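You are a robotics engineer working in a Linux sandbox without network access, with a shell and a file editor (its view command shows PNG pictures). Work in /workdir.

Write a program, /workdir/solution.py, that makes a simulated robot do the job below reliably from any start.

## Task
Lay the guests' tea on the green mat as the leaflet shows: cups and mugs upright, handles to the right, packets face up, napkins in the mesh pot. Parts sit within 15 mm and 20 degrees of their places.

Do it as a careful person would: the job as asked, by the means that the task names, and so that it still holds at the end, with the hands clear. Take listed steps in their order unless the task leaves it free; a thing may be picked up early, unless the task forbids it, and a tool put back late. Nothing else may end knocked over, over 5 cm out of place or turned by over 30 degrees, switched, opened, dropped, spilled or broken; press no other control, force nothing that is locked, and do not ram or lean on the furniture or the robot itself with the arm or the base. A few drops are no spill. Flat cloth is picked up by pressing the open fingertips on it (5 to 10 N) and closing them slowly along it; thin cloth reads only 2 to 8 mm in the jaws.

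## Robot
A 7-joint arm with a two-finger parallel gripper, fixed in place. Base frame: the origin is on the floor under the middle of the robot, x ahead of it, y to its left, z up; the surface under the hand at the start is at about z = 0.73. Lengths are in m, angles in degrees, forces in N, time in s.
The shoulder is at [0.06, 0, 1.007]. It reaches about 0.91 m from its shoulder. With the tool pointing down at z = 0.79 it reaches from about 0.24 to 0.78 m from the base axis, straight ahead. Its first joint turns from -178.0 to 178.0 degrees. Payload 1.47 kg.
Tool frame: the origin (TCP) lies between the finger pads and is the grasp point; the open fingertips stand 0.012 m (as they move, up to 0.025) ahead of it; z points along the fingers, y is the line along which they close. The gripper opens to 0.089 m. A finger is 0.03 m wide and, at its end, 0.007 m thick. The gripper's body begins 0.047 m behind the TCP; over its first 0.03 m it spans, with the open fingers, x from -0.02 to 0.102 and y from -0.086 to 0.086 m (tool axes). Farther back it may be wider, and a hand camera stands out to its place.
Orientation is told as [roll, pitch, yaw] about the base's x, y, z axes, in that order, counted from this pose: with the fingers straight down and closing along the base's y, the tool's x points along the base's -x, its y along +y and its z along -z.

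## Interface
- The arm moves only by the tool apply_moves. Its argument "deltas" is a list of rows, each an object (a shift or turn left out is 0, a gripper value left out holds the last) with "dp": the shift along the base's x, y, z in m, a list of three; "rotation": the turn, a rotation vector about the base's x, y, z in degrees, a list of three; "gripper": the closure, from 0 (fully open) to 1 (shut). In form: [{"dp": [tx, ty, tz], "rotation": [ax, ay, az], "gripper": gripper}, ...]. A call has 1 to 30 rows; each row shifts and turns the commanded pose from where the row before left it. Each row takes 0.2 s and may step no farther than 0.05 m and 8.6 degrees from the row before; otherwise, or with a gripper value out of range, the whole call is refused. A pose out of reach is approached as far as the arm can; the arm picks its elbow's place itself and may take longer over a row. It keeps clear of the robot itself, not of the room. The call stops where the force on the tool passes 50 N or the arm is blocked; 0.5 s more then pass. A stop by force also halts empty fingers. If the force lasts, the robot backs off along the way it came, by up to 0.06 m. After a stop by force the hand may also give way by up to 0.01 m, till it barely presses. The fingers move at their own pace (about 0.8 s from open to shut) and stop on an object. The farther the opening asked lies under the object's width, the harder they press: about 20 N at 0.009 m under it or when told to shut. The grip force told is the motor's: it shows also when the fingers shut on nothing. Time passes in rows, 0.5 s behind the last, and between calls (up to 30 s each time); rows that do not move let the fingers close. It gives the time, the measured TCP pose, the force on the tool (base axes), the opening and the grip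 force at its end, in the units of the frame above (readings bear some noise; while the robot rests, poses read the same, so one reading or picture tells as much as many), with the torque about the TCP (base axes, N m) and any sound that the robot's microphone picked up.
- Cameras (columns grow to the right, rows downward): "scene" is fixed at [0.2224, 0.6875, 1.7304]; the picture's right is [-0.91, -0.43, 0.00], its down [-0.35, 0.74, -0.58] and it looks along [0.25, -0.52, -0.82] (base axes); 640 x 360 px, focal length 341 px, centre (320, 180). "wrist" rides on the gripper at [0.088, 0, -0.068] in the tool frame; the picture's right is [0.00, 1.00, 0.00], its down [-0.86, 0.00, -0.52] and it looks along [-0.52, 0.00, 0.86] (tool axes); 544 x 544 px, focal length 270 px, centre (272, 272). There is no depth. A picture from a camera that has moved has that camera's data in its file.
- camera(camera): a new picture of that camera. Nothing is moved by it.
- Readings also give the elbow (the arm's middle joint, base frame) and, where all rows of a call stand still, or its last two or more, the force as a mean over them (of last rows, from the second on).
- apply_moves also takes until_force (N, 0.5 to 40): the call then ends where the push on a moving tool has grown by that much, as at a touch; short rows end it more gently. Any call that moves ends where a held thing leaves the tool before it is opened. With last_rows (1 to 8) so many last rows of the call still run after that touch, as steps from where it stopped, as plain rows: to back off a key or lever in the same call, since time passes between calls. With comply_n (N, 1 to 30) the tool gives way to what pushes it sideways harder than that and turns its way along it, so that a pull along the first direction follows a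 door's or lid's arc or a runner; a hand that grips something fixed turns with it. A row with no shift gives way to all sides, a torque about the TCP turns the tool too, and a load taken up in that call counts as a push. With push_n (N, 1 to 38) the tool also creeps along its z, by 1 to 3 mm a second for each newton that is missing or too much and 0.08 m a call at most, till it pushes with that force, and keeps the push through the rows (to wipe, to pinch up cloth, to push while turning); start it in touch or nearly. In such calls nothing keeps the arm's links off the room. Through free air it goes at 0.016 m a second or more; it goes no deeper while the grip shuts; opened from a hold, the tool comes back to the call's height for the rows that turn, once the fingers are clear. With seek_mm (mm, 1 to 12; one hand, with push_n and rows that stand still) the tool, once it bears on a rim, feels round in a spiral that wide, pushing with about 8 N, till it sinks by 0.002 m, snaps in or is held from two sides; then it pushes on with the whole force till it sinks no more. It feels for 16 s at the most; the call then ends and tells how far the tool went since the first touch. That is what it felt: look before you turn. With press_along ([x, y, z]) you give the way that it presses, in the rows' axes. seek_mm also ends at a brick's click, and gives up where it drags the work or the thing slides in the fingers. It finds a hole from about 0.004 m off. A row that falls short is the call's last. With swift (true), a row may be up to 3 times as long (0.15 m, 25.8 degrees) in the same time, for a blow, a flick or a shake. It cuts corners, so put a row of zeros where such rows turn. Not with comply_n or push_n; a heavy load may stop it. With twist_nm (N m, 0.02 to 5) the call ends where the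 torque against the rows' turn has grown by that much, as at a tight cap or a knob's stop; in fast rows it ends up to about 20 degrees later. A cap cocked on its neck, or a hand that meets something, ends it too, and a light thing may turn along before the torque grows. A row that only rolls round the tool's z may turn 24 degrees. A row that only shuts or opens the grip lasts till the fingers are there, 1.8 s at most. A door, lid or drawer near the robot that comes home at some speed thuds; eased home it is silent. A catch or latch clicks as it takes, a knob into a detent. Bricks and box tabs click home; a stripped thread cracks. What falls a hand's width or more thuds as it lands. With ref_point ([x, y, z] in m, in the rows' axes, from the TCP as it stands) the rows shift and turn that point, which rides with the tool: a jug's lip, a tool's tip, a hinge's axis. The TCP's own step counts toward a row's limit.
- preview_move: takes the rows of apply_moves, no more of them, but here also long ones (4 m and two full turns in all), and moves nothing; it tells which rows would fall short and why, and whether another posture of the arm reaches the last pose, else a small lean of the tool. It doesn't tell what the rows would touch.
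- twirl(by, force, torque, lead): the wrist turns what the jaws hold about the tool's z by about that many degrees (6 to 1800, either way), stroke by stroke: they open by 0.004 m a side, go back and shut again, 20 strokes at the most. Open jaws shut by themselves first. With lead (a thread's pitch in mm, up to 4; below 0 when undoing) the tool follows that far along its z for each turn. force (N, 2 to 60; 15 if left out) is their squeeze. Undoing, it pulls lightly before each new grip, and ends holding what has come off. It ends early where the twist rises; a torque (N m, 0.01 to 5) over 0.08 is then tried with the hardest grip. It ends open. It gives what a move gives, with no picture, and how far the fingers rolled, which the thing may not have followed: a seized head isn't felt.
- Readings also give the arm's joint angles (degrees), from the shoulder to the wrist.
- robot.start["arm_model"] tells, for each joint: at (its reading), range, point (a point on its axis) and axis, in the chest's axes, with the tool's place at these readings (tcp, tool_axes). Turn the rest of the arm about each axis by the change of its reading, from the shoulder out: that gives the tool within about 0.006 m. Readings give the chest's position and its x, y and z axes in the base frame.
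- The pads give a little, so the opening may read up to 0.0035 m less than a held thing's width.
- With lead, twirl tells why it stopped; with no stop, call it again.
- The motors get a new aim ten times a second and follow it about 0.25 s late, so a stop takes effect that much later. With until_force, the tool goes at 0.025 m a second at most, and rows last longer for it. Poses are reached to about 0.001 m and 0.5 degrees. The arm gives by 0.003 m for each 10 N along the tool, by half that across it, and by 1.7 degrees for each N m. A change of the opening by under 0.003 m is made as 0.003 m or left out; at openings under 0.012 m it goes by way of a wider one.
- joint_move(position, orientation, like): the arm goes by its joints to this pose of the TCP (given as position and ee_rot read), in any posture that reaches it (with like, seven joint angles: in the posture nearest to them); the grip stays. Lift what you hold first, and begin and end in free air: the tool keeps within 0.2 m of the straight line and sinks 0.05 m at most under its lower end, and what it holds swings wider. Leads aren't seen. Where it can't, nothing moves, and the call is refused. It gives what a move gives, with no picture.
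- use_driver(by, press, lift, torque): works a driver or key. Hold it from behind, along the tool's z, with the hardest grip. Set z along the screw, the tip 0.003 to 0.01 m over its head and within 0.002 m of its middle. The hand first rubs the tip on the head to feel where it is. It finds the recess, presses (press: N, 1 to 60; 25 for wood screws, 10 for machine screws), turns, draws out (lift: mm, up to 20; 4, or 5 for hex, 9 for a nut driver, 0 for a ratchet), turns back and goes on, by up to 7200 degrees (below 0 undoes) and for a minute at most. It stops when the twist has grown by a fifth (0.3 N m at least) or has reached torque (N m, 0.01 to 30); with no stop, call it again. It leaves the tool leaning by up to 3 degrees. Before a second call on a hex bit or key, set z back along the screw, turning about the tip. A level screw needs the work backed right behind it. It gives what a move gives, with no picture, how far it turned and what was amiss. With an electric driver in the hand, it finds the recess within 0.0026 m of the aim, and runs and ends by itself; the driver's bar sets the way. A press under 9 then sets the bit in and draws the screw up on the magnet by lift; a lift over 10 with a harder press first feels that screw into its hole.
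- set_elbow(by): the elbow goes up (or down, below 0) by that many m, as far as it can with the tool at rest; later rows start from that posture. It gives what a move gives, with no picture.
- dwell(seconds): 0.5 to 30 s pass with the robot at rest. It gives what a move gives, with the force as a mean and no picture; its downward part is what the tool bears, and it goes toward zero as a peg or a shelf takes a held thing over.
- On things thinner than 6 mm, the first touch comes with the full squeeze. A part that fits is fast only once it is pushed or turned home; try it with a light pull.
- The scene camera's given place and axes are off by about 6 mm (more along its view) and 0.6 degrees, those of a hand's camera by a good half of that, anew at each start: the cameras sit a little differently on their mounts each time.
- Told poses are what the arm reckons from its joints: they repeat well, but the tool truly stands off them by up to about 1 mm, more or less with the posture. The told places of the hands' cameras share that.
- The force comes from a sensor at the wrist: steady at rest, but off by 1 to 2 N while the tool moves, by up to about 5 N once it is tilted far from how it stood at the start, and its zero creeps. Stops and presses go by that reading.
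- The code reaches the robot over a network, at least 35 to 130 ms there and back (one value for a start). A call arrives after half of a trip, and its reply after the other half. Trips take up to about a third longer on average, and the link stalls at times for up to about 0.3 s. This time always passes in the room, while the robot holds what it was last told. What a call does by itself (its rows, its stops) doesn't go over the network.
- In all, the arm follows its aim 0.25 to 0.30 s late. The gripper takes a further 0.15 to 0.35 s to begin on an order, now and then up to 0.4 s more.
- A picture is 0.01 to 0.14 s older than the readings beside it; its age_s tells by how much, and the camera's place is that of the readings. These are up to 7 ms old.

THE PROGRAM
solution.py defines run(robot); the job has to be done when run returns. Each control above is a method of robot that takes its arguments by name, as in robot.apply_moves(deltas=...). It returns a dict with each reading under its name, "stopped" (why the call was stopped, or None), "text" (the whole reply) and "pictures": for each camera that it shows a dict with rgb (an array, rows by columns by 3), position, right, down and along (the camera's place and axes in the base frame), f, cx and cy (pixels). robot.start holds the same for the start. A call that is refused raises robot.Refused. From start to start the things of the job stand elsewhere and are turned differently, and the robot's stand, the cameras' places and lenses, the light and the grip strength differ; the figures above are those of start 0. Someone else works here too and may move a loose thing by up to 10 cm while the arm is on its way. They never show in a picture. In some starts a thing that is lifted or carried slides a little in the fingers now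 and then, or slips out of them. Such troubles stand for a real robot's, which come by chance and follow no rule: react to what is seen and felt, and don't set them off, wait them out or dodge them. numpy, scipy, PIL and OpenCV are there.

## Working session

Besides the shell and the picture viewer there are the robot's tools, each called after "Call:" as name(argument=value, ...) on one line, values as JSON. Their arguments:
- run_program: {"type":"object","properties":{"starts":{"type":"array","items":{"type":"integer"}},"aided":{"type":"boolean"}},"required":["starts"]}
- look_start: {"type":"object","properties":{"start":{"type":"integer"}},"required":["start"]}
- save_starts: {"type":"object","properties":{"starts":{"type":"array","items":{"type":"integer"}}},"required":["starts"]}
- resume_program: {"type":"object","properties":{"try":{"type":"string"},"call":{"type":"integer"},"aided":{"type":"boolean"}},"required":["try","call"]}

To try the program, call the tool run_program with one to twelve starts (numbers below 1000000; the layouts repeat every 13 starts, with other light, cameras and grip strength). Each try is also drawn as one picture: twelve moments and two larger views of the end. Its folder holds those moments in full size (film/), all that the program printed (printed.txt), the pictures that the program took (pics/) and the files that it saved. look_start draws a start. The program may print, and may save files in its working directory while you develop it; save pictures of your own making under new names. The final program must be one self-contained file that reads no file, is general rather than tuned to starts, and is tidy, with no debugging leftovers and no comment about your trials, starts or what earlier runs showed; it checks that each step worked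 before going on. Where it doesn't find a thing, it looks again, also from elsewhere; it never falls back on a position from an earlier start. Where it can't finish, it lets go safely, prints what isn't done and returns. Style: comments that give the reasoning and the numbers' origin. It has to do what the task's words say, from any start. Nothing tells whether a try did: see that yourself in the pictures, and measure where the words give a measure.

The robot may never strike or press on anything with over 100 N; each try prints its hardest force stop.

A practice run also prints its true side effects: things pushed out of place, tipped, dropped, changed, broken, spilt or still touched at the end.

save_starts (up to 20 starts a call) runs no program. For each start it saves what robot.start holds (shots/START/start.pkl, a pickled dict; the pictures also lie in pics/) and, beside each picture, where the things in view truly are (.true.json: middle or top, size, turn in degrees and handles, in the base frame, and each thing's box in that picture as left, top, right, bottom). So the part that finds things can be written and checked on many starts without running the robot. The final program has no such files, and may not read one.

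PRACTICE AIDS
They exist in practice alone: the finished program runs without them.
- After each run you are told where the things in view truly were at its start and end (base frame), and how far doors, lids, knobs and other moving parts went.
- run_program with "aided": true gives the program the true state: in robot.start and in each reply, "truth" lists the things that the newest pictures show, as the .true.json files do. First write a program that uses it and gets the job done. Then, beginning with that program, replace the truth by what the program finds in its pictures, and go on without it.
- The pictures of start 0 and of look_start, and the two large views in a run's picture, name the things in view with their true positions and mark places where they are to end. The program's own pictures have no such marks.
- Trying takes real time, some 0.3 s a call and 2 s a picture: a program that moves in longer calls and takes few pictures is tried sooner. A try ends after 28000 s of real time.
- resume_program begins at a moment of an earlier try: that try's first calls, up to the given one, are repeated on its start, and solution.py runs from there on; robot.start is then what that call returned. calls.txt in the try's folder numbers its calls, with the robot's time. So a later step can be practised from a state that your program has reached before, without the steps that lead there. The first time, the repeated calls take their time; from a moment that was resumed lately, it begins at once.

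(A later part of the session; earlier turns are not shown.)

```bash
cd /workdir && cat src/5_things.py src/7_planning.py
```

```text
# ---------------------------------------------------------------------------- the things

FAR_TILTS = -45, -30, -15, 15, 30, 45, 55


class Grips:
    """Ways to take a thing: (tool pose in its frame, cost).

    width is what the jaws read on it. They come in wider by play, and let go wider by slack.
    The hand comes from above, or along the fingers if slanted. With feel, the fingertips first
    touch the surface. A lifted thing hangs lower by droop. A third item in an option is how the
    thing turns as the jaws close.
    """

    def __init__(self, options, width, play, slack=0.006, slanted=False, feel=False, droop=0.0):
        self.hands, self.costs, *self.turns = (np.array(column) for column in zip(*options))
        self.width, self.opening, self.release = width, min(width + play, OPEN), width + slack
        self.slanted, self.feel, self.droop = slanted, feel, droop

    def backed(self, hands, distance):
        """The hand poses drawn back by a distance."""
        return hands @ shift(z=-distance) if self.slanted else shift(z=distance) @ hands

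    def holds(self, width):
        return abs(width - self.width) < min(0.007, 0.65 * self.width)


class Shape:
    """A thing as it rests one way up, in a frame on the surface under its middle.

    It looks the same after a turn by period. Where it has to be tipped, tipping holds the
    grips for that, the quarter turn as a change of frame, and the shape that it then has.
    A find counts if its score is over trust; right ones reach about 0.9.
    """

    def __init__(self, name, solids, round_marks, marks, grips, far_grips=None, presses=None, period=360, trust=0.62):
        self.name, self.solids, self.round_marks, self.marks = name, solids, round_marks, marks
        self.grips, self.far_grips, self.presses = grips, far_grips, presses
        self.period, self.trust, self.tipping = period, trust, None
        self.balls = np.vstack([skin(solid) for solid in solids])
        self.height = self.balls[:, 2].max()


def skin(solid):
    """Balls of no size round a solid's foot, waist and top."""
    rim = circle(solid.half[0], 0, 14) if len(solid.half) == 2 else np.vstack(
        [rectangle(*solid.half[:2]), polygon(rectangle(*solid.half[:2]), 0.02)[0]])
    points = apply(solid.pose, np.vstack([rim + level * solid.half[-1] * Z for level in (-1, 0, 1)]))
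    return np.column_stack([points, np.zeros(len(points))])


def block(half_x, half_y, height, x=0.0, z=0.0):
    return Solid(shift(x, 0, z + height / 2), half_x, half_y, height / 2)


def drum(radius, height):
    return Solid(shift(z=height / 2), radius, height / 2)


def spots(xs, ys, z):
    return np.array(list(itertools.product(xs, ys, [z])))


def fingertips_at(x, z, yaw, tilt, width):
    """The hand whose fingertips (30 mm wide) are over x, with their lower corner at z."""
    middle = x, 0, z + 0.015 * abs(np.sin(np.radians(tilt)))
    return hand_at(middle, yaw, tilt) @ shift(z=-finger_reach(width))


def across(xs, tilts, z, width, corner=0.0):
    """Grips across a long thing; those near its middle and upright are the safest.

    Leaning fingertips bite a thin thing with their lower corner, which is that far from their middle.
    """
    return [(shift(x) @ turn(Z, yaw) @ fingertips_at(corner * np.sign(tilt), z, 0, tilt, width),
             abs(x) / 0.06 + abs(tilt) / 30) for x in xs for yaw in (0, 180) for tilt in tilts]


def askew(xs, skews, tilts, z, width, corner=0.0):
    """Grips for a long thing that is hard to get at: leaning far, or askew, so that it turns in the jaws."""
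    turns = [(x, skew, shift(x) @ turn(Z, skew) @ shift(-x)) for x in xs for skew in skews]
    return [(turned @ hand, cost + abs(skew) / 30, turned) for x, skew, turned in turns
            for hand, cost in across((x,), tilts, z, width, corner)]


def over_end(leans):
    """The yaws and tilts of a hand that leans toward +x, over the end of a thing that is to come up."""
    return [(yaw, side * lean) for lean in leans for yaw, side in ((0, -1), (180, 1))]


def pressing(x, z):
    """Poses in which the shut fingers' lowest point is at (x, 0, z), to draw a flat thing along."""
    options = []
    for yaw, tilt, spin in itertools.product(range(0, 360, 8), (20, 32, 40, 48), (0, -35, 35, -70, 70)):
        hand = hand_at((0, 0, 0), yaw, tilt) @ turn(Z, spin)
        balls = carried(hand[None], finger_balls(0))[0]
        bottoms = balls[:, :3] - balls[:, 3:] * Z
        lowest = bottoms[bottoms[:, 2] < bottoms[:, 2].min() + 0.0005].mean(axis=0)
        options.append((shift(x, 0, z) @ shift(*-lowest) @ hand, tilt / 60 + abs(spin) / 150))
    return Grips(options, 0, 0)


def packet(name, paper, picture):
    """118 x 58 x 22 mm, with x toward the top of its print, where a dark bowl is shown."""
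    angles = np.linspace(np.pi / 2, 3 * np.pi / 2, 7)
    bowl = np.column_stack([0.0258 + 0.019 * np.cos(angles), 0.016 * np.sin(angles) - 0.0033, np.full(7, 0.02)])
    return Shape(name + " packet", [block(0.059, 0.029, 0.013), block(0.048, 0.021, 0.022)],
                 [patch(circle(0.017, 0.02, 12), paper)],
                 [patch(spots((0.013, 0.020), (-0.009, -0.003, 0.003), 0.02), picture),
                  edge(polygon(bowl, 0.006), -0.5 * LIGHT),
                  patch(spots((-0.052, -0.035, 0.0, 0.047, 0.054), (-0.02, -0.004, 0.012), 0.016), paper),
                  edge(polygon(rectangle(0.0585, 0.0285, 0.012), 0.012), 0.3 * LIGHT, 0.0025)],
                 Grips(across((0, -0.015, 0.015, -0.038, 0.038), (0, -15, 15, -30, 30), 0.003, 0.058), 0.0575, 0.011, 0.005),
                 Grips(askew((0, -0.02, 0.02), (0, -15, 15, -28, 28), FAR_TILTS, 0.003, 0.058), 0.0575, 0.031))


def bowl_outline(inset, count):
    return circle(1, 0, count) * (0.0155 - inset, 0.0112 - inset, 0) + (0.039, 0, 0.005)


def rim_light(shot, pose):
    """How much lighter the edge of a spoon's bowl is than 3 mm farther in.

    From close by that is over 0 for its hollow and under -0.1 for its back.
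    """
    _, pose = polish(SPOON[0], [shot], pose)
    rings = np.array([bowl_outline(inset, 24) for inset in np.arange(-2, 14) * 0.0005])
    light, _, yellow = np.moveaxis(shot.sample(apply(pose, rings)), -1, 0)
    # Going inward in steps of 0.5 mm, the edge is where the brass begins.
    profiles = np.take_along_axis(light, (yellow[:10] > 0.55).argmax(axis=0) + np.arange(7)[:, None], axis=0)
    return np.median(np.nan_to_num(profiles[:3].max(axis=0) - profiles[-1]))


def spoon():
    """108 mm long, with x toward the bowl; the handle is 6 to 9 mm wide. Face up, and face down."""
    handle = spots(np.linspace(-0.05, 0.018, 9), (0,), 0.004)
    ends = np.array([(-0.054, 0, 0.004), (0.0545, 0, 0.005)])
    middle = np.tile(0.004 * Z, (8, 1))
    grips = across((0.004, -0.008, -0.02, -0.032, -0.042), (0, -15, 15, -30, 30), 0.0, 0.008, 0.009)
    # A corner of the fingertips is too small to turn it far.
    far_grips = (askew((0.01, -0.012, -0.034), (-15, 15, -30, 30, -45, 45), (0, -15, 15), 0.0, 0.008, 0.009)
                 + askew((0.01, -0.012, -0.034), (0, -15, 15), (-30, 30, -45, 45), 0.0, 0.008, 0.009))
    face_up, face_down = (
        Shape("spoon", [block(0.039, 0.0045, 0.006, x=-0.015), block(0.016, 0.011, 0.007, x=0.039)],
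              [patch(middle[:1], BRASS), contrast([middle], [circle(0.011, 0.004, 8)], 0.25 * YELLOW)],
              [patch(handle, BRASS), patch(spots((0.032, 0.039, 0.046), (-0.006, 0, 0.006), 0.004), BRASS),
               ridge((handle, np.tile(X, (9, 1))), 0.35 * YELLOW, 0.006),
               edge(polygon(bowl_outline(0, 12), 0.006), 0.3 * YELLOW),
               edge((ends, np.array([-Y, Y])), 0.25 * YELLOW, 0.003)],
              Grips(grips, 0.0075, 0.014, 0.007, feel=True),
              Grips(far_grips, 0.0075, 0.04, feel=True),
              pressing(0.039, 0.002)) for _ in range(2))
    # Stood on its bowl 20 degrees past upright, it comes down on its other side when it is let go.
    raising = [(fingertips_at(-0.033, 0, 0, tilt, 0.008), abs(tilt - 52) / 30) for tilt in (52, 45, 58)]
    face_down.tipping = (Grips(raising, 0.0075, 0.014, 0.004, feel=True),
                         shift(0.054) @ turn(Z, 180) @ turn(Y, 110) @ shift(-0.054, 0, -0.003), face_up)
    return face_up, face_down


def saucer():
    """Too wide for the jaws, so it is pinched at its rim with the hand leaning 45 degrees outward."""
    pinches = [(turn(Z, yaw) @ hand_at((0.0455, 0, 0.0125), 90 * side, 0, 45 * side)
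                @ shift(z=-finger_reach(0.005)), 0) for yaw in range(0, 360, 15) for side in (-1, 1)]
    return Shape("saucer", [drum(0.053, 0.019)],
                 [patch(circle(0.041, 0.014, 12), WHITE), ridge(ring(0.049, 0.017), -0.12 * YELLOW, 0.004),
                  edge(ring(0.047, 0.016), 0.35 * LIGHT)], [],
                 Grips(pinches, 0.005, 0.011, 0.011, slanted=True, droop=0.012), period=15)


def pot():
    """Black mesh with a silver rim, gripped just under that rim, where it is stiff."""
    grips = [(hand_at((0, 0, 0.073), yaw, tilt), abs(tilt) / 30)
             for yaw in range(0, 360, 15) for tilt in (0, -15, 15, 30, 45)]
    upright = Shape("pot", [drum(0.036, 0.088)],
                    [patch(circle(0.0348, 0.087, 12), WHITE), ridge(ring(0.0348, 0.087), 0.5 * LIGHT, 0.004),
                     patch(np.vstack([circle(0.02, 0.04, 6), circle(0.02, 0.01, 6)]), BLACK)], [],
                    Grips(grips, 0.0705, 0.0185, 0.014), period=15)

    # Fallen on its side it has its rim toward +x. The TCP stays 8 mm short of its axis.
    def gripping(x, options):
        hands = [hand_at((x, 0, 0.036), yaw, tilt) @ shift(z=-0.008) for yaw, tilt in options]
        return Grips([(hand, abs(tilt) / 60) for hand, (_, tilt) in zip(hands, options)], 0.0705, 0.0185, 0.014)

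    laid = shift(z=0.036) @ turn(Y, 90) @ shift(z=-0.044)
    flanks, rim = spots(np.linspace(-0.04, 0.035, 8), (-0.0355, 0.0355), 0.036), arch(0.0355, 0.043, 0.036)
    fallen = Shape("pot", [drum(0.036, 0.088).moved(laid)], [patch(circle(0.024, 0.062, 12), MESH)],
                   [ridge(rim, 0.3 * LIGHT, 0.004), patch(rim[0], SHADED_WHITE),
                    patch(np.vstack([arch(0.035, x, 0.036)[0] for x in (-0.04, -0.02, 0.02)]), MESH),
                    edge((flanks, -np.sign(flanks[:, 1:2]) * X), -0.25 * LIGHT, 0.003),
                    border(arch(0.035, -0.044, 0.036), 0.003)],
                   gripping(0.02, list(itertools.product((0, 180), (0, -20, 20)))), trust=0.82)
    fallen.tipping = gripping(0.027, over_end((35, 45, 55, 25))), inverse(laid), upright
    return [upright, fallen]


def napkins():
    """A bundle of 116 x 52 x 18 mm with a 21 mm green band: standing, and lying along x."""
    # A saucer seen behind the empty pot's rim can score 0.89 as their top; the true top scores 1.
    standing = Shape("napkins", [block(0.009, 0.026, 0.116)], [patch(circle(0.004, 0.116, 4), WHITE)],
                     [patch(spots((-0.004, 0.004), (-0.02, -0.01, 0, 0.01, 0.02), 0.116), WHITE),
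                      edge(polygon(rectangle(0.009, 0.026, 0.116), 0.008), 0.3 * LIGHT)],
                     Grips(across((0,), (0, -20, 20), 0.092, 0.052), 0.051, 0.024), period=180, trust=0.92)
    band = spots((-0.0103, 0.0103), np.linspace(-0.02, 0.02, 5), 0.018)
    lying = Shape("napkins", [block(0.058, 0.026, 0.018)],
                  [patch(circle(0.005, 0.018, 4), GREEN), patch(circle(0.022, 0.018, 12), WHITE)],
                  [edge((band, np.sign(band[:, :1]) * Y), -0.5 * LIGHT),
                   patch(spots((-0.05, -0.025, 0.025, 0.05), (-0.019, 0, 0.019), 0.018), WHITE),
                   edge(polygon(rectangle(0.058, 0.026, 0.018), 0.012), 0.4 * LIGHT)],
                  Grips(across((0, -0.02, 0.02), (0, -15, 15, -30, 30), 0.002, 0.052), 0.051, 0.02),
                  Grips(askew((0, -0.025, 0.025), (0, -18, 18, -35, 35), FAR_TILTS, 0.002, 0.052), 0.051, 0.038),
                  pressing(0, 0.018), period=180)
    # The hand leans over the end that comes up, so near it that the fingers stay above the pot's rim.
    leaning = [(fingertips_at(0.040, 0.0015, yaw, tilt, 0.052), abs(abs(tilt) - 45) / 30)
               for yaw, tilt in over_end((25, 35, 45, 55))]
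    lying.tipping = Grips(leaning, 0.051, 0.02, 0.008), shift(z=0.058) @ turn(Y, -90) @ shift(z=-0.009), standing
    return [standing, lying]


def vessel(name, height, foot, belly, waist, handle):
    """A cup or mug: upright, upside down, and fallen on its side.

    Its wall has a radius of 29 mm and foot is that of its base. The rest are depths under the rim:
    belly where the wall begins to narrow, waist where it is gripped, and handle that part's
    centre line as (radius, depth).
    """
    radius, width, band = 0.029, 0.057, 0.14 * height
    handle = np.array([(out, 0, depth) for out, depth in handle])
    body = drum(radius, height)
    loop = Solid(shift(*(handle.min(axis=0) + handle.max(axis=0)) / 2), 0.013, 0.004, np.ptp(handle[:, 2]) / 2 + 0.004)

    def shape(frame, solids, round_marks, marks, grips):
        # White on white is easily imagined, so these shapes have to fit more closely than the others.
        return Shape(name, [solid.moved(frame) for solid in solids], round_marks, marks, grips, trust=0.84)

    def handle_marks(points):
        # Its width of 8 mm tells it from the lines that are printed on the mat.
        points = points + 0.002 * Z
        return [ridge((points, np.tile(X, (len(points), 1))), 0.1 * LIGHT, 0.007, (-0.0018, 0.0018)),
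                patch(np.vstack([points - 0.002 * Y, points + 0.002 * Y]), WHITE)]

    def round_grip(x, z, yaw, tilt):
        # With the TCP 13 mm short of the middle, the rim and the handle clear the gripper's body.
        return hand_at((x, 0, z), yaw, tilt) @ shift(z=-0.013)

    def from_above(z):
        return Grips([(round_grip(0, z, yaw + off, tilt), abs(off) / 50 + abs(tilt) / 30)
                      for yaw in (0, 180) for off in (0, -20, 20, -40, 40) for tilt in (0, -15, 15)],
                     width, 0.018, 0.009)

    def tipping(x, z):
        # From 30 degrees one way to 60 the other, neither the camera nor the wrist meets the table.
        return Grips([(round_grip(x, z, 0, -30), 0)], width, 0.018, 0.007)

    half = len(handle) // 2
    base = [patch(circle(0.012, height, 6), WHITE), edge(ring(foot, height), 0.08 * LIGHT - 0.025 * YELLOW),
            even(circle(foot - 0.004, height, 16), circle(foot / 2 - 0.002, height, 16)), border(ring(radius, belly))]
    upturned = shape(np.eye(4), [body, loop], base, handle_marks(handle[half:]), from_above(waist))

    righted = shift(z=height) @ turn(X, 180)
    rim = [patch(circle(0.027, height, 12), WHITE), ridge(ring(0.027, height), 0.15 * LIGHT, 0.004),
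           patch(circle(0.018, height, 8), SHADED_WHITE)]
    upright = shape(righted, [body, loop], rim, handle_marks(apply(righted, handle[:half])), from_above(height - waist))

    # Between its two quarter turns it lies with the handle up, and is not let out of the jaws.
< truncated lines 266-483 >
...     return None

    def pull(self, part):
        """A hand pose (in its frame) that presses on the part and the way to draw it nearer, or None."""
        room, presses = self.room, part.shape.presses
        hands = part.pose @ presses.hands
        costs = self.picks(part, presses)
        spot = part.pose[:3, 3]
        # It may not be drawn over anything, nor over the mat's edge.
        space = self.space(room.solids(part))
        inward = bearing(self.kinematics.shoulder - spot)
        plans = []
        for off, length in itertools.product(range(-75, 76, 15), (0.04, 0.07, 0.1, 0.14)):
            way = length * turn(Z, inward + off)[:3, 0]
            steps = np.linspace(0, 1, 6)[1:, None] * way
            margins = room.lookup(space, apply(part.pose, part.shape.balls[:, :3]) + steps[:, None]).min(axis=1)
            sides = room.off_mat(spot + steps) < 0
            if margins[-1] > 0.01 and margins.min() > 0.002 and sides.all() == sides.any():
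                gain = norm((spot - self.kinematics.shoulder)[:2]) - norm((spot + way - self.kinematics.shoulder)[:2])
                plans.append((ramp(margins[-1], 0.05, 0.01) - gain / 0.04, steps))
        best = cheapest(costs, 40)
        options = []
        for cost, steps in plans if best else []:
            along = np.array([shift(*step) @ hands[index] for index in best for step in steps])
            totals = cost + costs[best] + self.strain(along, 0, part, presses).reshape(len(best), -1).max(axis=1)
            options += [(totals[index], presses.hands[best[index]], steps[-1]) for index in cheapest(totals, 1)]
        return min(options, key=lambda option: option[0])[1:] if options else None

    def space(self, solids):
        """For each cell of the table, how far it is to the solids, to clutter or to the edge."""
        return np.min([self.room.free] + [solid.distance(self.room.cells + 0.012 * Z) for solid in solids], axis=0)

    def free_poses(self, part, outline, yaws, for_long, shun=()):
        """Level poses for a part with room round its outline and far from shun, and their costs.

        For a long stay it keeps off the places that are filled before its turn comes.
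        """
        room = self.room
        solids = room.solids(part)
        if for_long:
            solids += [solid.moved(other.place) for other in room.parts[:room.parts.index(part) + 1]
                       for solid in other.shapes[0].solids]
        space = self.space(solids)
        points = room.cells[::8, ::8][space[::8, ::8] > 0.025]
        points[:, 2] = room.surface(points)
        yaws = bearing(room.mat[:, 0]) + np.array(yaws)
        poses = upright_poses(np.repeat(points, len(yaws), axis=0), np.tile(yaws, len(points)))
        outlines = apply(poses, outline)
        margins, off_mat = room.lookup(space, outlines).min(axis=1), room.off_mat(outlines)
        level = (off_mat.min(axis=1) > 0) | (off_mat.max(axis=1) < 0.005)
        # The arm is at its most nimble 0.36 to 0.58 m from its axis.
        out = norm((poses[:, :3, 3] - self.kinematics.shoulder)[:, :2])
        costs = (norm(poses[:, :3, 3] - part.pose[:3, 3]) / 0.6 + 2 * ramp(margins, 0.045, 0.01)
                 + 0.5 * ramp(out, 0.36, 0.24) + 6 * ramp(out, 0.58, 0.9)
                 + sum(4 * ramp(norm((poses - pose)[:, :2, 3]), 0.35, 0.05) for pose in shun))
        best = cheapest(np.where(level & (margins > 0.01) & (out < 0.7), costs, np.inf), 600)
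        return poses[best], costs[best]

    def prospects(self, part, poses):
        """For each of the poses, the cost of taking the part from there with a grip that suits its place."""
        if not part.last_move() or not len(poses):
            return 0.0
        grips, targets = part.last_move()
        places = (targets[:2, None] @ grips.hands).reshape(-1, 4, 4)
        fits = grips.costs + self.strain(places, grips.release, part, grips).reshape(-1, len(grips.hands)).min(axis=0)
        costs = [fits[index] - fits.min() + self.strain(poses @ grips.hands[index], grips.opening, part, grips)
                 for index in cheapest(fits, 5)]
        return np.min(costs + [np.full(len(poses), 4.0)], axis=0)

    def stations(self, part):
        """Free poses where the part can be tipped, with their costs."""
        grips, quarter, tipped = part.shape.tipping
        poses, costs = self.free_poses(part, circle(0.06 if tipped in SPOON else 0.048, 0, 12), range(0, 360, 30), False)
        # If a cup got away, it could roll 6 cm before its handle stopped it.
        costs += 2 * ramp(self.room.lookup(self.room.inland, poses[:, :3, 3]), 0.12, 0.07)
        leaning = grips.hands[0], quarter @ grips.hands[0]
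        for hand in (*leaning, *blend(*leaning)[3::4]):
            costs = costs + self.strain(poses @ hand, grips.opening, part, grips) / 2
            best = cheapest(costs, len(costs))
            poses, costs = poses[best], costs[best]
        return poses[:30], costs[:30]

    def route(self, goal, held=None, start=None):
        """Poses that lead to the goal, or with a load to right above it. None if there is no way.

        held is (part, grips, hand pose in its frame); start is (pose, joints), or else the arm's own.
        """
        ahead = start is not None
        start = start or (self.arm.aim, self.kinematics.unwound(self.arm.joints))
        end = goal, self.kinematics.solve(goal[None])[0][0]
        plans = [([start, end], False, 2.0)]
        if held:
            # A load should stay level, and be tipped only over the free spot where it is to land.
            plans.insert(0, ([start, end], True, 1.3))
            level = turn(Z, yaw_of(goal) - yaw_of(start[0])) @ start[0]
            level[:3, 3] = goal[:3, 3]
            joints, hit = self.kinematics.solve(level[None])
            if hit[0] and angle_between(level, goal) > 45:
                plans.insert(0, ([start, (level, joints[0]), end], True, 1.0))
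        best, least = None, np.inf
        for stops, level, weight in plans:
            legs = [self.arc(*stops[k:k + 2], level) for k in range(len(stops) - 1)]
            line, guess = (np.concatenate([[first], *column]) for first, column in zip(start, zip(*legs)))
            cost, path = Course(self, held, line, guess, ahead).best()
            if weight * cost < least:
                best, least = path, weight * cost
                if ahead:
                    break
        return best

    def arc(self, start, end, level):
        """The poses and joints on the way that turns the joints evenly.

        With level, the lean and the distance from the shoulder change evenly instead.
        """
        change = end[1] - start[1]
        # The hand turns the way round that keeps the last joint within its range.
        spin = change[0] - change[6]
        spin += wrap(yaw_of(end[0]) - yaw_of(start[0]) - spin)
        poses = blend(start[0], end[0], spin, int(np.abs(change).sum() / 12) + 1)
        parts = np.arange(1, len(poses) + 1)[:, None] / len(poses)
        joints = start[1] + parts * change
        if level:
            centre = self.kinematics.shoulder[:2]
            radii = np.linspace(norm(start[0][:2, 3] - centre), norm(end[0][:2, 3] - centre), len(poses) + 1)
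            poses[:, :2, 3] = centre + radii[1:, None] * unit(poses[:, :2, 3] - centre)
        else:
            heights = poses[:-1, 2, 3].copy()
            poses[:-1] = self.kinematics.forward(joints)[0][:-1]
            poses[:-1, 2, 3] = heights
        return poses, joints


class Course:
    """The best way along a line of hand poses, which may be left sideways and upward.

    A load is kept low and over the table, so that it comes to no harm if it slips.
    """

    SPARE = 0.02
    SIDEWAYS = np.linspace(-0.21, 0.21, 29)
    RISES = 0, 0.008, 0.018, 0.03, 0.045, 0.06, 0.08, 0.105, 0.135, 0.17, 0.21, 0.26, 0.32

    def __init__(self, planner, held, line, joints, ahead):
        self.room, self.kinematics, self.line, self.joints = planner.room, planner.kinematics, line, joints
        # A plan made ahead keeps a reserve, so that it still passes when the time comes.
        self.reserve = int(ahead)
        self.part, width = (held[0], held[1].width) if held else (None, planner.arm.width)
        self.fingers = np.vstack([finger_balls(width), knuckle_balls(width)])
        if held:
            self.load = carried(inverse(held[2])[None], self.part.shape.balls)[0]
            # It must not drag even if it slides down till the pads just hold its top.
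            hold = apply(line[0], self.load[:, :3])[:, 2].max() - apply(line[0], self.fingers[:, :3])[:, 2].min()
            self.sag = np.clip(hold + 0.006 - self.SPARE, held[1].droop, 0.025)

    def groups(self, poses):
        """The balls of the fingers, of the gripper's body and, last, of the load."""
        groups = [carried(poses, self.fingers), carried(poses, BODY_BALLS)]
        return groups + [carried(shift(z=-self.sag) @ poses, self.load)] if self.part else groups

    def risks(self, poses):
        """The cost of a metre's way at each pose, with the load's height counted apart."""
        groups = self.groups(poses)
        spare = np.min([(self.room.gap(balls, self.part, self.SPARE), *self.room.headroom(balls)) for balls in groups],
                       axis=(0, 1))
        risks = np.where(spare > 0.003 + 0.003 * self.reserve, 25 * ramp(spare, self.SPARE - 0.001, 0.003) ** 2, np.inf)
        if not self.part:
            return risks, 1.0
        drop = groups[-1][..., 2].min(axis=1) + self.sag - self.room.table
        inland = self.room.lookup(self.room.inland, groups[-1][..., :3].mean(axis=1))
        return risks, 1 + (drop / 0.04) ** 2 + 15 * ramp(inland, 0.10, 0.03)

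    def followed(self, poses, guess, margin):
        """The joints for the poses, which of them the arm can take with a margin (degrees), and the wrist's room."""
        joints, hit = self.kinematics.refine(poses, guess, 8)
        # The elbow and the wrist stay bent, as far as they are at the start.
        least = np.minimum(np.add((25, 13), margin + 2 * self.reserve), self.joints[0, [3, 5]] - 2)
        hit &= (joints[:, [3, 5]] > least).all(axis=1)
        return joints, hit, self.room.gap(self.kinematics.wrist_balls(joints), self.part, 0.03)

    def lattice(self):
        """For each pose of the line and each step sideways: the pose at its best height, the joints and the cost."""
        chord = (self.line[-1] - self.line[0])[:3, 3] * (1, 1, 0)
        side = unit(np.cross(chord, Z) if norm(chord) > 0.03 else (self.line[0, :3, 3] - self.kinematics.shoulder) * (1, 1, 0))
        lows = self.line.copy()
        floor = self.room.mat[2, 3] + self.SPARE
        lift = floor - np.hstack([balls[..., 2] - balls[..., 3] for balls in self.groups(lows)]).min(axis=1)
        lows[:, 2, 3] += lift if self.part else np.maximum(lift, 0)
        lows = (np.array([shift(*step * side) for step in self.SIDEWAYS]) @ lows[:, None]).reshape(-1, 4, 4)
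        poses, joints = lows.copy(), np.repeat(self.joints, len(self.SIDEWAYS), axis=0)
        costs, open_ones = np.full(len(lows), np.inf), np.arange(len(lows))
        for rise in self.RISES:
            raised = shift(z=rise) @ lows[open_ones]
            risks, plain = self.risks(raised)
            plain = plain + rise / 0.1 + np.zeros(len(raised))
            totals, tracks = risks + plain, joints[open_ones]
            better = totals < costs[open_ones]
            if better.any():
                tracks[better], hit, room = self.followed(raised[better], tracks[better], 1)
                # The wrist needs more room than the hand, since the arm picks its elbow's place itself.
                totals[better] += np.where(hit & (room > 0.002), 25 * ramp(room, 0.03, 0.004) ** 2
                                           + 4 * ramp(tracks[better, 5], 26, 14), np.inf)
                better = totals < costs[open_ones]
                chosen = open_ones[better]
                poses[chosen], joints[chosen], costs[chosen] = raised[better], tracks[better], totals[better]
            open_ones = open_ones[costs[open_ones] > plain + 0.5]
            if not len(open_ones):
                break
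        return poses, joints, costs

    def best(self):
        """The cost and the poses of the best way that passes a closer check, or (inf, None)."""
        poses, joints, costs = self.lattice()
        index = np.arange(len(poses)).reshape(len(self.line), -1)
        links = (index[:-1], index[1:]), (index[:, :-1], index[:, 1:]), (index[:-1, :-1], index[1:, 1:]), (index[:-1, 1:], index[1:, :-1])
        here, there = (np.concatenate([link[end].ravel() for link in links]) for end in (0, 1))
        # A step that only turns the hand takes as long as one of 15 mm.
        lengths = np.maximum(norm((poses[here] - poses[there])[:, :3, 3]), 0.015)
        lengths[np.abs(joints[here] - joints[there]).max(axis=1) > 24 - 4 * self.reserve] = np.inf
        first, last = index[[0, -1], len(self.SIDEWAYS) // 2]
        for _ in range(4):
            graph = sparse.csr_matrix((lengths * (costs[here] + costs[there]), (here, there)), (len(poses),) * 2)
            totals, onward = sparse.csgraph.dijkstra(graph, False, last, return_predecessors=True)
            if np.isinf(totals[first]):
                break
            nodes = [first]
            while nodes[-1] != last:
                nodes.append(onward[nodes[-1]])
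            path, faults = self.walk(poses[nodes], joints[nodes])
            if not faults.any():
                return totals[first], path
            costs[np.array(nodes)[faults]] += 50
        return np.inf, None

    def walk(self, poses, joints):
        """The rows from the line's start through the poses to its end, and the poses near which they do not pass."""
        # It rises before it comes to what is in the way, and sinks only behind it.
        poses[:, 2, 3] = ndimage.maximum_filter1d(poses[:, 2, 3], 3) if self.part else np.maximum(
            poses[:, 2, 3], ndimage.maximum_filter1d(poses[:, 2, 3] - 0.015, 3))
        stops, guesses = [self.line[0], *poses, self.line[-1]], [self.joints[0], *joints, self.joints[-1]]
        legs = [blend(*stops[k:k + 2], step=0.03) for k in range(len(stops) - 1)]
        guess = np.vstack([np.linspace(*guesses[k:k + 2], len(leg) + 1)[1:] for k, leg in enumerate(legs)])
        path, leg_of = np.vstack(legs), np.repeat(np.arange(len(legs)), [len(leg) for leg in legs])
        _, passes, room = self.followed(path, guess, 0)
        passes &= room > min(0.012, room[0] - 0.004, room[-1] - 0.004)
        # Straight up from the start and down to the end there is no less room than at these.
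        across = (leg_of > 0) & (leg_of < len(legs) - 1)
        passes[across] &= np.isfinite(self.risks(path[across])[0])
        faults = np.isin(np.arange(len(poses)), np.r_[leg_of[~passes], leg_of[~passes] - 1])
        return path[leg_of < len(legs) - 1] if self.part else path, faults
```

```bash
cd /workdir && cat src/1_geometry.py src/2_arm.py src/6_room.py
```

```text
"""Lays the guests' tea on the green mat, in the order of the leaflet's steps:
packets, mugs, saucers, cups, spoons, mesh pot, napkins.

The scene camera finds the mat roughly. The hand camera is then calibrated on the mat's
printed lines and finds every part by fitting its outline. Each move is planned against a
model of the hand, the parts, the leaflet and the wall. A part is looked at before it is
gripped and after it is put down, and is taken again if it is not where it belongs.

Lengths are in m and angles in degrees. Poses are 4 x 4 matrices in the base frame. The
mat's frame has x pointing away from the guests and y to their left.
"""
import contextlib
import copy
import itertools

import cv2
import numpy as np
from scipy import ndimage, optimize, sparse
from scipy.spatial.transform import Rotation

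X, Y, Z = np.eye(3)


class Mishap(Exception):
    """A move did not work as planned; the caller looks again and retries."""


# ---------------------------------------------------------------------------- geometry

def shift(x=0.0, y=0.0, z=0.0):
    pose = np.eye(4)
    pose[:3, 3] = x, y, z
    return pose


def turn(axis, angle):
    pose = np.eye(4)
    pose[:3, :3] = cv2.Rodrigues(np.radians(angle) * np.asarray(axis, float))[0]
    return pose


def nudge(values):
    """The pose change made of three shifts and a rotation vector."""
    return shift(*values[:3]) @ turn(values[3:6], 1.0)


def inverse(pose):
    return np.linalg.inv(pose)


def apply(pose, points):
    """Points (n, 3) carried by one pose, or by each of a stack of poses."""
    return np.asarray(points) @ np.swapaxes(pose[..., :3, :3], -1, -2) + pose[..., None, :3, 3]


def carried(poses, balls):
    """Balls (x, y, z, radius) carried by each of the poses."""
    return np.concatenate([apply(poses, balls[:, :3]), np.tile(balls[:, 3:], (len(poses), 1, 1))], axis=2)


def norm(vectors):
    return np.linalg.norm(vectors, axis=-1)


def unit(vectors):
    return vectors / (norm(vectors)[..., None] + 1e-12)


def wrap(angle):
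    return (angle + 180.0) % 360.0 - 180.0


def bearing(vector):
    return np.degrees(np.arctan2(vector[..., 1], vector[..., 0]))


def angle_between(pose, other):
    cosine = (np.trace(pose[:3, :3].T @ other[:3, :3]) - 1) / 2
    return np.degrees(np.arccos(np.clip(cosine, -1, 1)))


def unlikeness(pose, other):
    """How much two poses differ, with a degree counted as a millimetre."""
    return norm((pose - other)[:3, 3]) + angle_between(pose, other) / 1000


def apart(pose, other):
    """The distance between two poses as seen from above."""
    return norm(pose[:2, 3] - other[:2, 3])


def cheapest(costs, count):
    """The indices of the least costs, without the infinite ones."""
    return [index for index in np.argsort(costs)[:count] if np.isfinite(costs[index])]


def circle(radius, z=0.0, count=48):
    angles = np.linspace(0, 2 * np.pi, count, endpoint=False)
    return np.column_stack([radius * np.cos(angles), radius * np.sin(angles), np.full(count, z)])


def polygon(corners, spacing):
    """Points along a closed polygon, and the direction of the side that each lies on."""
    corners = np.asarray(corners, float)
    points, tangents = [], []
    for start, end in zip(corners, np.roll(corners, -1, axis=0)):
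        count = max(1, int(norm(end - start) / spacing))
        points += [start + (end - start) * (k + 0.5) / count for k in range(count)]
        tangents += [unit(end - start)] * count
    return np.array(points), np.array(tangents)


def rectangle(half_x, half_y, z=0.0):
    return np.array([[half_x, half_y, z], [-half_x, half_y, z],
                     [-half_x, -half_y, z], [half_x, -half_y, z]])


class Solid:
    """A box (three half sizes) or a cylinder along z (radius and half height)."""

    def __init__(self, pose, *half):
        self.pose, self.half = pose, np.array(half)
        self.reach = norm(self.half)

    def moved(self, pose):
        return Solid(pose @ self.pose, *self.half)

    def distance(self, points):
        """Signed distance of the points from the surface, below zero inside."""
        local = np.abs((points - self.pose[:3, 3]) @ self.pose[:3, :3])
        if len(self.half) == 2:
            local = np.stack([np.hypot(local[..., 0], local[..., 1]), local[..., 2]], axis=-1)
        over = local - self.half
        return norm(np.maximum(over, 0)) + np.minimum(over.max(axis=-1), 0)

    def hides(self, eye, points):
        """Which of the points the solid hides from the eye."""
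        start = (eye - self.pose[:3, 3]) @ self.pose[:3, :3]
        ray = (points - eye) @ self.pose[:3, :3] + 1e-12
        flat = slice(0, 3) if len(self.half) == 3 else slice(2, 3)
        half = self.half if len(self.half) == 3 else self.half[1:]
        ends = np.stack([(-half - start[flat]) / ray[..., flat], (half - start[flat]) / ray[..., flat]])
        enter, leave = ends.min(axis=0).max(axis=-1), ends.max(axis=0).min(axis=-1)
        if len(self.half) == 2:
            square = (ray[..., :2] ** 2).sum(axis=-1)
            middle = -(ray[..., :2] @ start[:2]) / square
            spread = middle ** 2 - (start[:2] @ start[:2] - self.half[0] ** 2) / square
            spread = np.where(spread > 0, np.sqrt(np.abs(spread)), -1.0)
            enter, leave = np.maximum(enter, middle - spread), np.minimum(leave, middle + spread)
        return (enter < leave) & (enter < 1) & (leave > 0)


# ---------------------------------------------------------------------------- the arm

OPEN = 0.089
DOWN = turn(X, 180)             # fingers down, with the camera's side of the hand toward +x
TOLD_ZERO = turn(Y, 180)        # the pose from which the robot counts its orientation
CAMERA_PLACE = np.array([0.088, 0.0, -0.068])


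def finger_swing(width):
    """The angle (rad) of the 55 mm links that carry the fingers, as seen in the pictures."""
    return np.arcsin((width / 2 - 0.009) / 0.055)


def finger_reach(width):
    """How far the fingertips stand ahead of the TCP: 12 mm when open, 25 mm when shut."""
    return 0.055 * np.cos(finger_swing(width)) - 0.030


def hand_at(point, yaw=0.0, tilt=0.0, roll=0.0):
    """A tool pose whose camera side faces yaw. A tilt above zero raises the camera side."""
    return shift(*point) @ turn(Z, yaw) @ DOWN @ turn(Y, tilt) @ turn(X, roll)


def finger_balls(width):
    """Balls (x, y, z, radius) in the tool frame that fill both pads."""
    tip, pad = finger_reach(width), width / 2
    balls = [(x, pad + 0.0035, tip - back, 0.0035) for back in (0.0035, 0.009) for x in (-0.0115, 0, 0.0115)]
    balls += [(x, pad + 0.006, tip - back, 0.006) for back in (0.018, 0.027, 0.036) for x in (-0.009, 0, 0.009)]
    return np.vstack([balls, np.array(balls) * (1, -1, 1, 1)])


def knuckle_balls(width):
    """Balls that fill the links between the pads and the gripper's body."""
    tip, pad = finger_reach(width), width / 2
    balls = [(x, pad + out, tip - back, 0.008)
             for out, back in ((0.009, 0.046), (0.017, 0.054), (0.026, 0.061)) for x in (-0.005, 0.005)]
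    root = np.array([0, 0.035, -0.091])
    bend = root + turn(X, np.degrees(finger_swing(OPEN) - finger_swing(width)))[:3, :3] @ (0, 0.044, 0.019)
    pivot = np.array([0, pad + 0.026, tip - 0.061])
    balls += [(*point, 0.007) for point in (bend, (bend + pivot) / 2, (2 * bend + root) / 3)]
    return np.vstack([balls, np.array(balls) * (1, -1, 1, 1)])


# The gripper's body, the flange, the camera on its strut and the plug opposite it.
BODY_BALLS = np.array(
    [(x, y, -0.058, 0.011) for x in (-0.017, 0, 0.017) for y in np.linspace(-0.04, 0.04, 5)]
    + [(0, y, -0.085, 0.034) for y in (-0.02, 0, 0.02)] + [(0, y, -0.122, 0.039) for y in (-0.015, 0.015)]
    + [(0, 0, z, 0.043) for z in (-0.155, -0.185, -0.215)] + [(0, 0, -0.255, 0.052)]
    + [(0.094, 0, -0.080, 0.022), (0.062, 0, -0.105, 0.014), (-0.045, 0, -0.102, 0.022)])


class Kinematics:
    """The arm's model from robot.start, solved for many poses at once."""

    def __init__(self, start):
        model = start["arm_model"]
        chest = np.eye(4)
        chest[:3, :3], chest[:3, 3] = np.transpose(start["chest axes"]), start["chest position"]
        self.zero = np.array(model["at"])
        # 6 degrees in reserve, since the arm's own choice of elbow differs a little from ours.
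        self.low, self.high = np.transpose(model["range"]) + np.array([[6.0], [-6.0]])
        self.points = apply(chest, model["point"])
        self.axes = unit(np.array(model["axis"]) @ chest[:3, :3].T)
        self.tool = np.eye(4)
        self.tool[:3, :3], self.tool[:3, 3] = np.transpose(model["tool_axes"]), model["tcp"]
        self.tool = chest @ self.tool
        self.shoulder = self.points[1]

    def forward(self, joints):
        """The tool's poses, with a point on each joint's axis and that axis."""
        chain = np.tile(np.eye(4), (len(joints), 1, 1))
        points, axes = [], []
        for point, axis, angle in zip(self.points, self.axes, np.radians(joints - self.zero).T):
            points.append(chain[:, :3, :3] @ point + chain[:, :3, 3])
            axes.append(chain[:, :3, :3] @ axis)
            link = np.tile(np.eye(4), (len(joints), 1, 1))
            link[:, :3, :3] = Rotation.from_rotvec(angle[:, None] * axis).as_matrix()
            link[:, :3, 3] = point - link[:, :3, :3] @ point
            chain = chain @ link
        return chain @ self.tool, np.stack(points, axis=1), np.stack(axes, axis=1)

    def refine(self, poses, joints, rounds):
        """Damped least squares that draws the elbow upright. Gives the joints and which hit."""
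        for _ in range(rounds):
            tools, points, axes = self.forward(joints)
            twist = Rotation.from_matrix(poses[:, :3, :3] @ np.swapaxes(tools[:, :3, :3], 1, 2)).as_rotvec()
            error = np.hstack([poses[:, :3, 3] - tools[:, :3, 3], 0.25 * twist])
            rates = np.concatenate([np.cross(axes, tools[:, None, :3, 3] - points), 0.25 * axes], axis=2)
            pull = np.zeros_like(joints)
            pull[:, 2] = -0.1 * np.radians(joints[:, 2])
            rest = error - np.einsum("nji,nj->ni", rates, pull)
            solved = np.linalg.solve(np.swapaxes(rates, 1, 2) @ rates + 1e-4 * np.eye(6), rest[..., None])
            step = np.degrees(pull + (rates @ solved)[..., 0])
            step *= np.minimum(1, 20 / (np.abs(step).max(axis=1, keepdims=True) + 1e-9))
            joints = np.clip(joints + step, self.low, self.high)
        return joints, norm(error) < 0.001

    def solve(self, poses):
        """Joints in the plain posture: the elbow up, the arm swung toward the wrist."""
        joints = np.tile([0.0, 0, 0, 100, 0, 78, 0], (len(poses), 1))
        joints[:, 0] = bearing(poses[:, :3, 3] - 0.2 * poses[:, :3, 2] - self.shoulder)
        joints[:, 6] = wrap(joints[:, 0] - yaw_of(poses))
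        joints, hit = self.refine(poses, np.clip(joints, self.low, self.high), 22)
        # A nearly straight elbow is slow and soft, a forearm rolled far over is a dead end, and
        # at a nearly straight wrist the arm flips into other postures.
        return joints, hit & (joints[:, 3] > 27) & (np.abs(joints[:, 4]) < 115) & (joints[:, 5] > 20)

    @staticmethod
    def unwound(joints):
        """The same posture, without the half turn that the first and third joint may have made against each other."""
        if abs(joints[2]) < 90:
            return joints
        return np.r_[wrap(joints[0] + 180), -joints[1], wrap(joints[2] + 180), joints[3:]]

    def wrist_balls(self, joints):
        """Balls (n, m, 4) that fill the wrist's housing and the forearm."""
        _, points, axes = self.forward(joints)
        wrist = points[:, 5]
        centres = [wrist + 0.035 * axes[:, 5], wrist - 0.035 * axes[:, 5]]
        centres += [wrist - back * axes[:, 4] for back in (0.0, 0.06, 0.12, 0.18, 0.24)]
        radii = np.tile([[0.05]] * 2 + [[0.06]] * 5, (len(joints), 1, 1))
        return np.concatenate([np.stack(centres, axis=1), radii], axis=2)


def yaw_of(poses):
    """Where the camera side of a tool pose faces, once its lean is taken out."""
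    return np.degrees(np.arctan2(poses[..., 1, 0] + poses[..., 0, 1], poses[..., 0, 0] - poses[..., 1, 1]))


def blend(start, end, spin=None, count=1, step=0.02):
    """At least count poses from start to end, at most a step and 7 degrees apart.

    The hand turns about z by spin, or else the short way round, while its lean changes evenly.
    """
    yaws = yaw_of(start), yaw_of(end)
    spin = wrap(yaws[1] - yaws[0]) if spin is None else spin
    leans = [Rotation.from_matrix((turn(Z, -yaw) @ pose @ DOWN)[:3, :3]).as_rotvec(degrees=True)
             for yaw, pose in zip(yaws, (start, end))]
    way = end[:3, 3] - start[:3, 3]
    count = max(count, int(max(norm(way) / step, (abs(spin) + norm(leans[1] - leans[0])) / 7)) + 1)
    return np.array([shift(*(start[:3, 3] + part * way)) @ turn(Z, yaws[0] + part * spin)
                     @ turn(leans[0] + part * (leans[1] - leans[0]), 1.0) @ DOWN
                     for part in np.arange(1, count + 1) / count])


class Arm:
    """Sends moves, and keeps the commanded pose, from which the robot counts its rows."""

    def __init__(self, robot):
        self.robot = robot
        self.kinematics = Kinematics(robot.start)
        self._read(robot.start)
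        self.aim = self.pose

    def _read(self, reply):
        self.pose = shift(*reply["position"])
        self.pose[:3, :3] = Rotation.from_euler("xyz", reply["ee_rot"], degrees=True).as_matrix()
        self.pose = self.pose @ TOLD_ZERO
        self.joints = np.array(reply["joint angles"])
        self.width, self.squeeze = reply["grip_width"], reply["grasp_force"]
        if reply["stopped"]:
            self.aim = self.pose
        return reply["stopped"]

    def _call(self, control, **arguments):
        try:
            return self._read(control(**arguments))
        except self.robot.Refused as refusal:
            self.aim = self.pose
            raise Mishap(f"the robot refused a move ({refusal})") from refusal

    def follow(self, poses, touch=None):
        """Goes through the poses, one row each. With touch (N) it ends at a contact.

        Returns why the robot stopped, or None.
        """
        options = {} if touch is None else {"until_force": touch}
        for stretch in np.array_split(poses, -(-len(poses) // (30 if touch else 12))):
            rows = []
            for pose in stretch:
                # The robot reads a row to 0.1 mm and 0.01 degrees, so the rest is carried over to the next.
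                origin = self.aim[:3, 3]
                step = (pose[:3, 3] - origin).round(4)
                rotation = Rotation.from_matrix(pose[:3, :3] @ self.aim[:3, :3].T).as_rotvec(degrees=True).round(2)
                rows.append({"dp": step.tolist(), "rotation": rotation.tolist()})
                self.aim = shift(*origin + step) @ turn(rotation, 1.0) @ shift(*-origin) @ self.aim
            stopped = self._call(self.robot.apply_moves, deltas=rows, **options)
            # On long moves the elbow drifts sideways, which the plans do not foresee.
            if not stopped and touch is None and abs(self.joints[2]) > 15:
                stopped = self._call(self.robot.set_elbow, by=0.3)
            if stopped:
                return stopped
        # Poses are reached to about 1 mm and 0.5 degrees, so far more means that it fell short.
        if norm(self.pose[:3, 3] - self.aim[:3, 3]) > 0.006 or angle_between(self.pose, self.aim) > 3:
            self.aim = self.pose
            return "it fell short"
        return None

    def go(self, pose, touch=None):
        return self.follow(blend(self.aim, pose), touch)

    def drag(self, way, force):
        """Shifts the hand slowly by a level way while it presses down with the force, and lifts it off."""
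        rows = [{"dp": [0, 0, 0]}] * 4 + [{"dp": (way / 26).tolist()}] * 26
        self._call(self.robot.apply_moves, deltas=rows, push_n=force, press_along=[0, 0, -1])
        self._call(self.robot.apply_moves, deltas=[{"dp": [0, 0, 0.01]}] * 2)
        self.aim = self.pose

    def grip(self, width):
        closure = float(np.clip(1 - width / OPEN, 0, 1))
        self._call(self.robot.apply_moves, deltas=[{"gripper": closure}])

    def change_posture(self, pose):
        """Goes to the pose by the joints, into the plain posture. Only for free air."""
        joints, _ = self.kinematics.solve(pose[None])
        angles = Rotation.from_matrix((pose @ inverse(TOLD_ZERO))[:3, :3]).as_euler("xyz", degrees=True)
        self._call(self.robot.joint_move, position=pose[:3, 3].tolist(), orientation=angles.tolist(),
                   like=joints[0].tolist())
        self.aim = self.pose



# ---------------------------------------------------------------------------- the room

class Room:
    """What is known of the table: the mat, the parts, fixed obstacles and where it is bare."""

    STEP = 0.003

    def __init__(self, mat):
        self.mat, self.parts = mat, setting(mat)
        self.table = mat[2, 3] - MAT_THICKNESS
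        # The robot's own foot and column.
        self.fixtures = [Solid(shift(0.06, 0, 0.9), 0.085, 0.2), Solid(shift(0.03, 0, 0.4), 0.15, 0.15, 0.35)]
        self.axes = mat[:3, :2]
        self.cells = grid(mat @ shift(0.1, 0.1, -MAT_THICKNESS), 0.5, 0.8, self.STEP)
        self.on_mat = self.off_mat(self.cells) < 0.008
        self.votes = np.zeros(self.on_mat.shape)
        self._measure()

    def off_mat(self, points):
        """How far points lie outside the mat's edge, below zero inside."""
        return (np.abs(apply(inverse(self.mat), points)[..., :2]) - MAT_HALF).max(axis=-1)

    def move_mat(self, mat):
        """Takes note that the mat has been shifted, with all that lies on it."""
        change = mat @ inverse(self.mat)
        for part in self.parts:
            part.place = change @ part.place
            if part.pose is not None and self.off_mat(part.pose[:3, 3]) < 0:
                part.pose = change @ part.pose
        self.mat = mat
        self.on_mat = self.off_mat(self.cells) < 0.008
        self._measure()

    def surface(self, points):
        return self.table + MAT_THICKNESS * (self.off_mat(points) < 0)

    def solids(self, but=None):
        known = [part for part in self.parts if part.pose is not None and part is not but]
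        return self.fixtures + [solid for part in known for solid in part.solids()]

    def found(self):
        return [part for part in self.parts if not part.lost]

    def in_the_way(self, part):
        """A part, not laid yet, that lies on the part's place or too near it for the fingers, or None."""
        final, target = part.shapes[0], part.target()
        for other in self.found():
            if other is part or other.laid() or part.laid():
                continue
            gaps = [solid.distance(apply(target, final.balls[:, :3])).min() for solid in other.solids()]
            gaps += [solid.moved(target).distance(apply(other.pose, other.shape.balls[:, :3])).min() for solid in final.solids]
            if min(gaps) < 0.018:
                return other
        return None

    def movable(self, part):
        """The other parts that can be taken away without harm to it or to one that they bear."""
        bearers = [other.base for other in self.parts if other is part or other.laid()]
        return [other for other in self.found() if other is not part and other not in bearers]

    def clashes(self, part, shape, pose):
        """The other parts that are known to be where this one would be."""
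        def covers(shape, pose, other):
            # A spoon that lies raised is seen up to 15 mm off, differently from each side.
            inside = min(solid.moved(pose).distance(other[:3, 3] + 0.005 * Z) for solid in shape.solids) < 0.003
            return inside or apart(pose, other) < 0.018

        others = [other for other in self.found() if other is not part and {shape, other.shape} not in NESTED]
        return [other for other in others if covers(shape, pose, other.pose) or covers(other.shape, other.pose, pose)]

    def hidden(self, eye, points, solids):
        return np.any([solid.hides(eye, points) for solid in solids], axis=0)

    def note(self, shot):
        """Marks the table bare or not, wherever the picture shows it from steeply above."""
        colours, eye = shot.sample(self.cells), shot.pose[:3, 3]
        seen = np.isfinite(colours[..., 0]) & (unit(eye - self.cells)[..., 2] > 0.72)
        covered = np.zeros_like(seen)
        covered[seen] = self.hidden(eye, self.cells[seen], self.solids())
        covered = ndimage.binary_dilation(covered, iterations=3)
        seen[seen] = ~self.hidden(eye, self.cells[seen], self.fixtures)
        wood = likeness(ndimage.median_filter(np.nan_to_num(colours), (3, 3, 1)), WOOD) > 0.5
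        # Glare can hide wood in one picture, so a vote against it counts less.
        votes = np.where(self.on_mat | wood, 1.0, -0.6) * (seen & ~covered)
        # Under a part, the table is guessed to be as it is next to it.
        votes += 0.5 * ndimage.gaussian_filter(votes, 6) * (seen & covered)
        self.votes = np.clip(self.votes + votes, -1.5, 1.5)
        self._measure()

    def _measure(self):
        # Specks of under 15 mm are glare or shade. Brown patches of under 100 cm2 may lie beyond the table.
        bare = ndimage.binary_closing(self.on_mat | (self.votes > 0), np.ones((5, 5)))
        regions, _ = ndimage.label(ndimage.binary_opening(bare, np.ones((7, 7))))
        top = (regions > 0) & (np.bincount(regions.ravel())[regions] * self.STEP ** 2 > 0.01)
        hull = cv2.convexHull(np.argwhere(top)[:, ::-1].astype(np.int32))
        self.top = cv2.fillConvexPoly(np.zeros(top.shape, np.uint8), hull, 1) > 0
        self.inland = self.STEP * ndimage.distance_transform_edt(self.top)
        bare &= self.top
        self.free = self.STEP * ndimage.distance_transform_edt(bare)
        clutter = self.top & ~bare
        self.uncluttered = self.STEP * (ndimage.distance_transform_edt(~clutter) - ndimage.distance_transform_edt(clutter))

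    def lookup(self, field, points):
        index = (points - self.cells[0, 0]) @ self.axes / self.STEP
        return ndimage.map_coordinates(field, np.moveaxis(index, -1, 0), order=1, mode="nearest")

    def add_wall(self):
        """The wall stands on the table's far edge: the nearest line behind the mat with no table beyond."""
        points = self.cells[self.top]
        lines = [self.mat @ turn(Z, yaw) for yaw in range(-30, 31)]
        depths = [apply(inverse(line), points)[:, 0].max() for line in lines]
        best = np.argmin(depths / np.cos(np.radians(range(-30, 31))))
        self.fixtures.append(Solid(lines[best] @ shift(depths[best] + 0.1), 0.1, 1.5, 1.5))

    def gap(self, balls, but=None, most=0.05):
        """The least distance from each row of balls to the solids, as far as it is under most."""
        centres, radii = balls[..., :3], balls[..., 3]
        middles = centres.mean(axis=1)
        spans = (norm(centres - middles[:, None]) + radii).max(axis=1)
        gaps = np.full(len(balls), most)
        for solid in self.solids(but):
            near = solid.distance(middles) - spans < gaps
            if near.any():
                gaps[near] = np.minimum(gaps[near], (solid.distance(centres[near]) - radii[near]).min(axis=1))
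        return gaps

    def headroom(self, balls):
        """The same for the table top, and for what else lies on it, taken as 18 mm high like the tray."""
        centres, radii = balls[..., :3], balls[..., 3]
        over = centres[..., 2] - self.surface(centres) - radii
        beside = self.lookup(self.uncluttered, centres) - radii
        return over.min(axis=1), np.maximum(over - 0.018, beside).min(axis=1)
```

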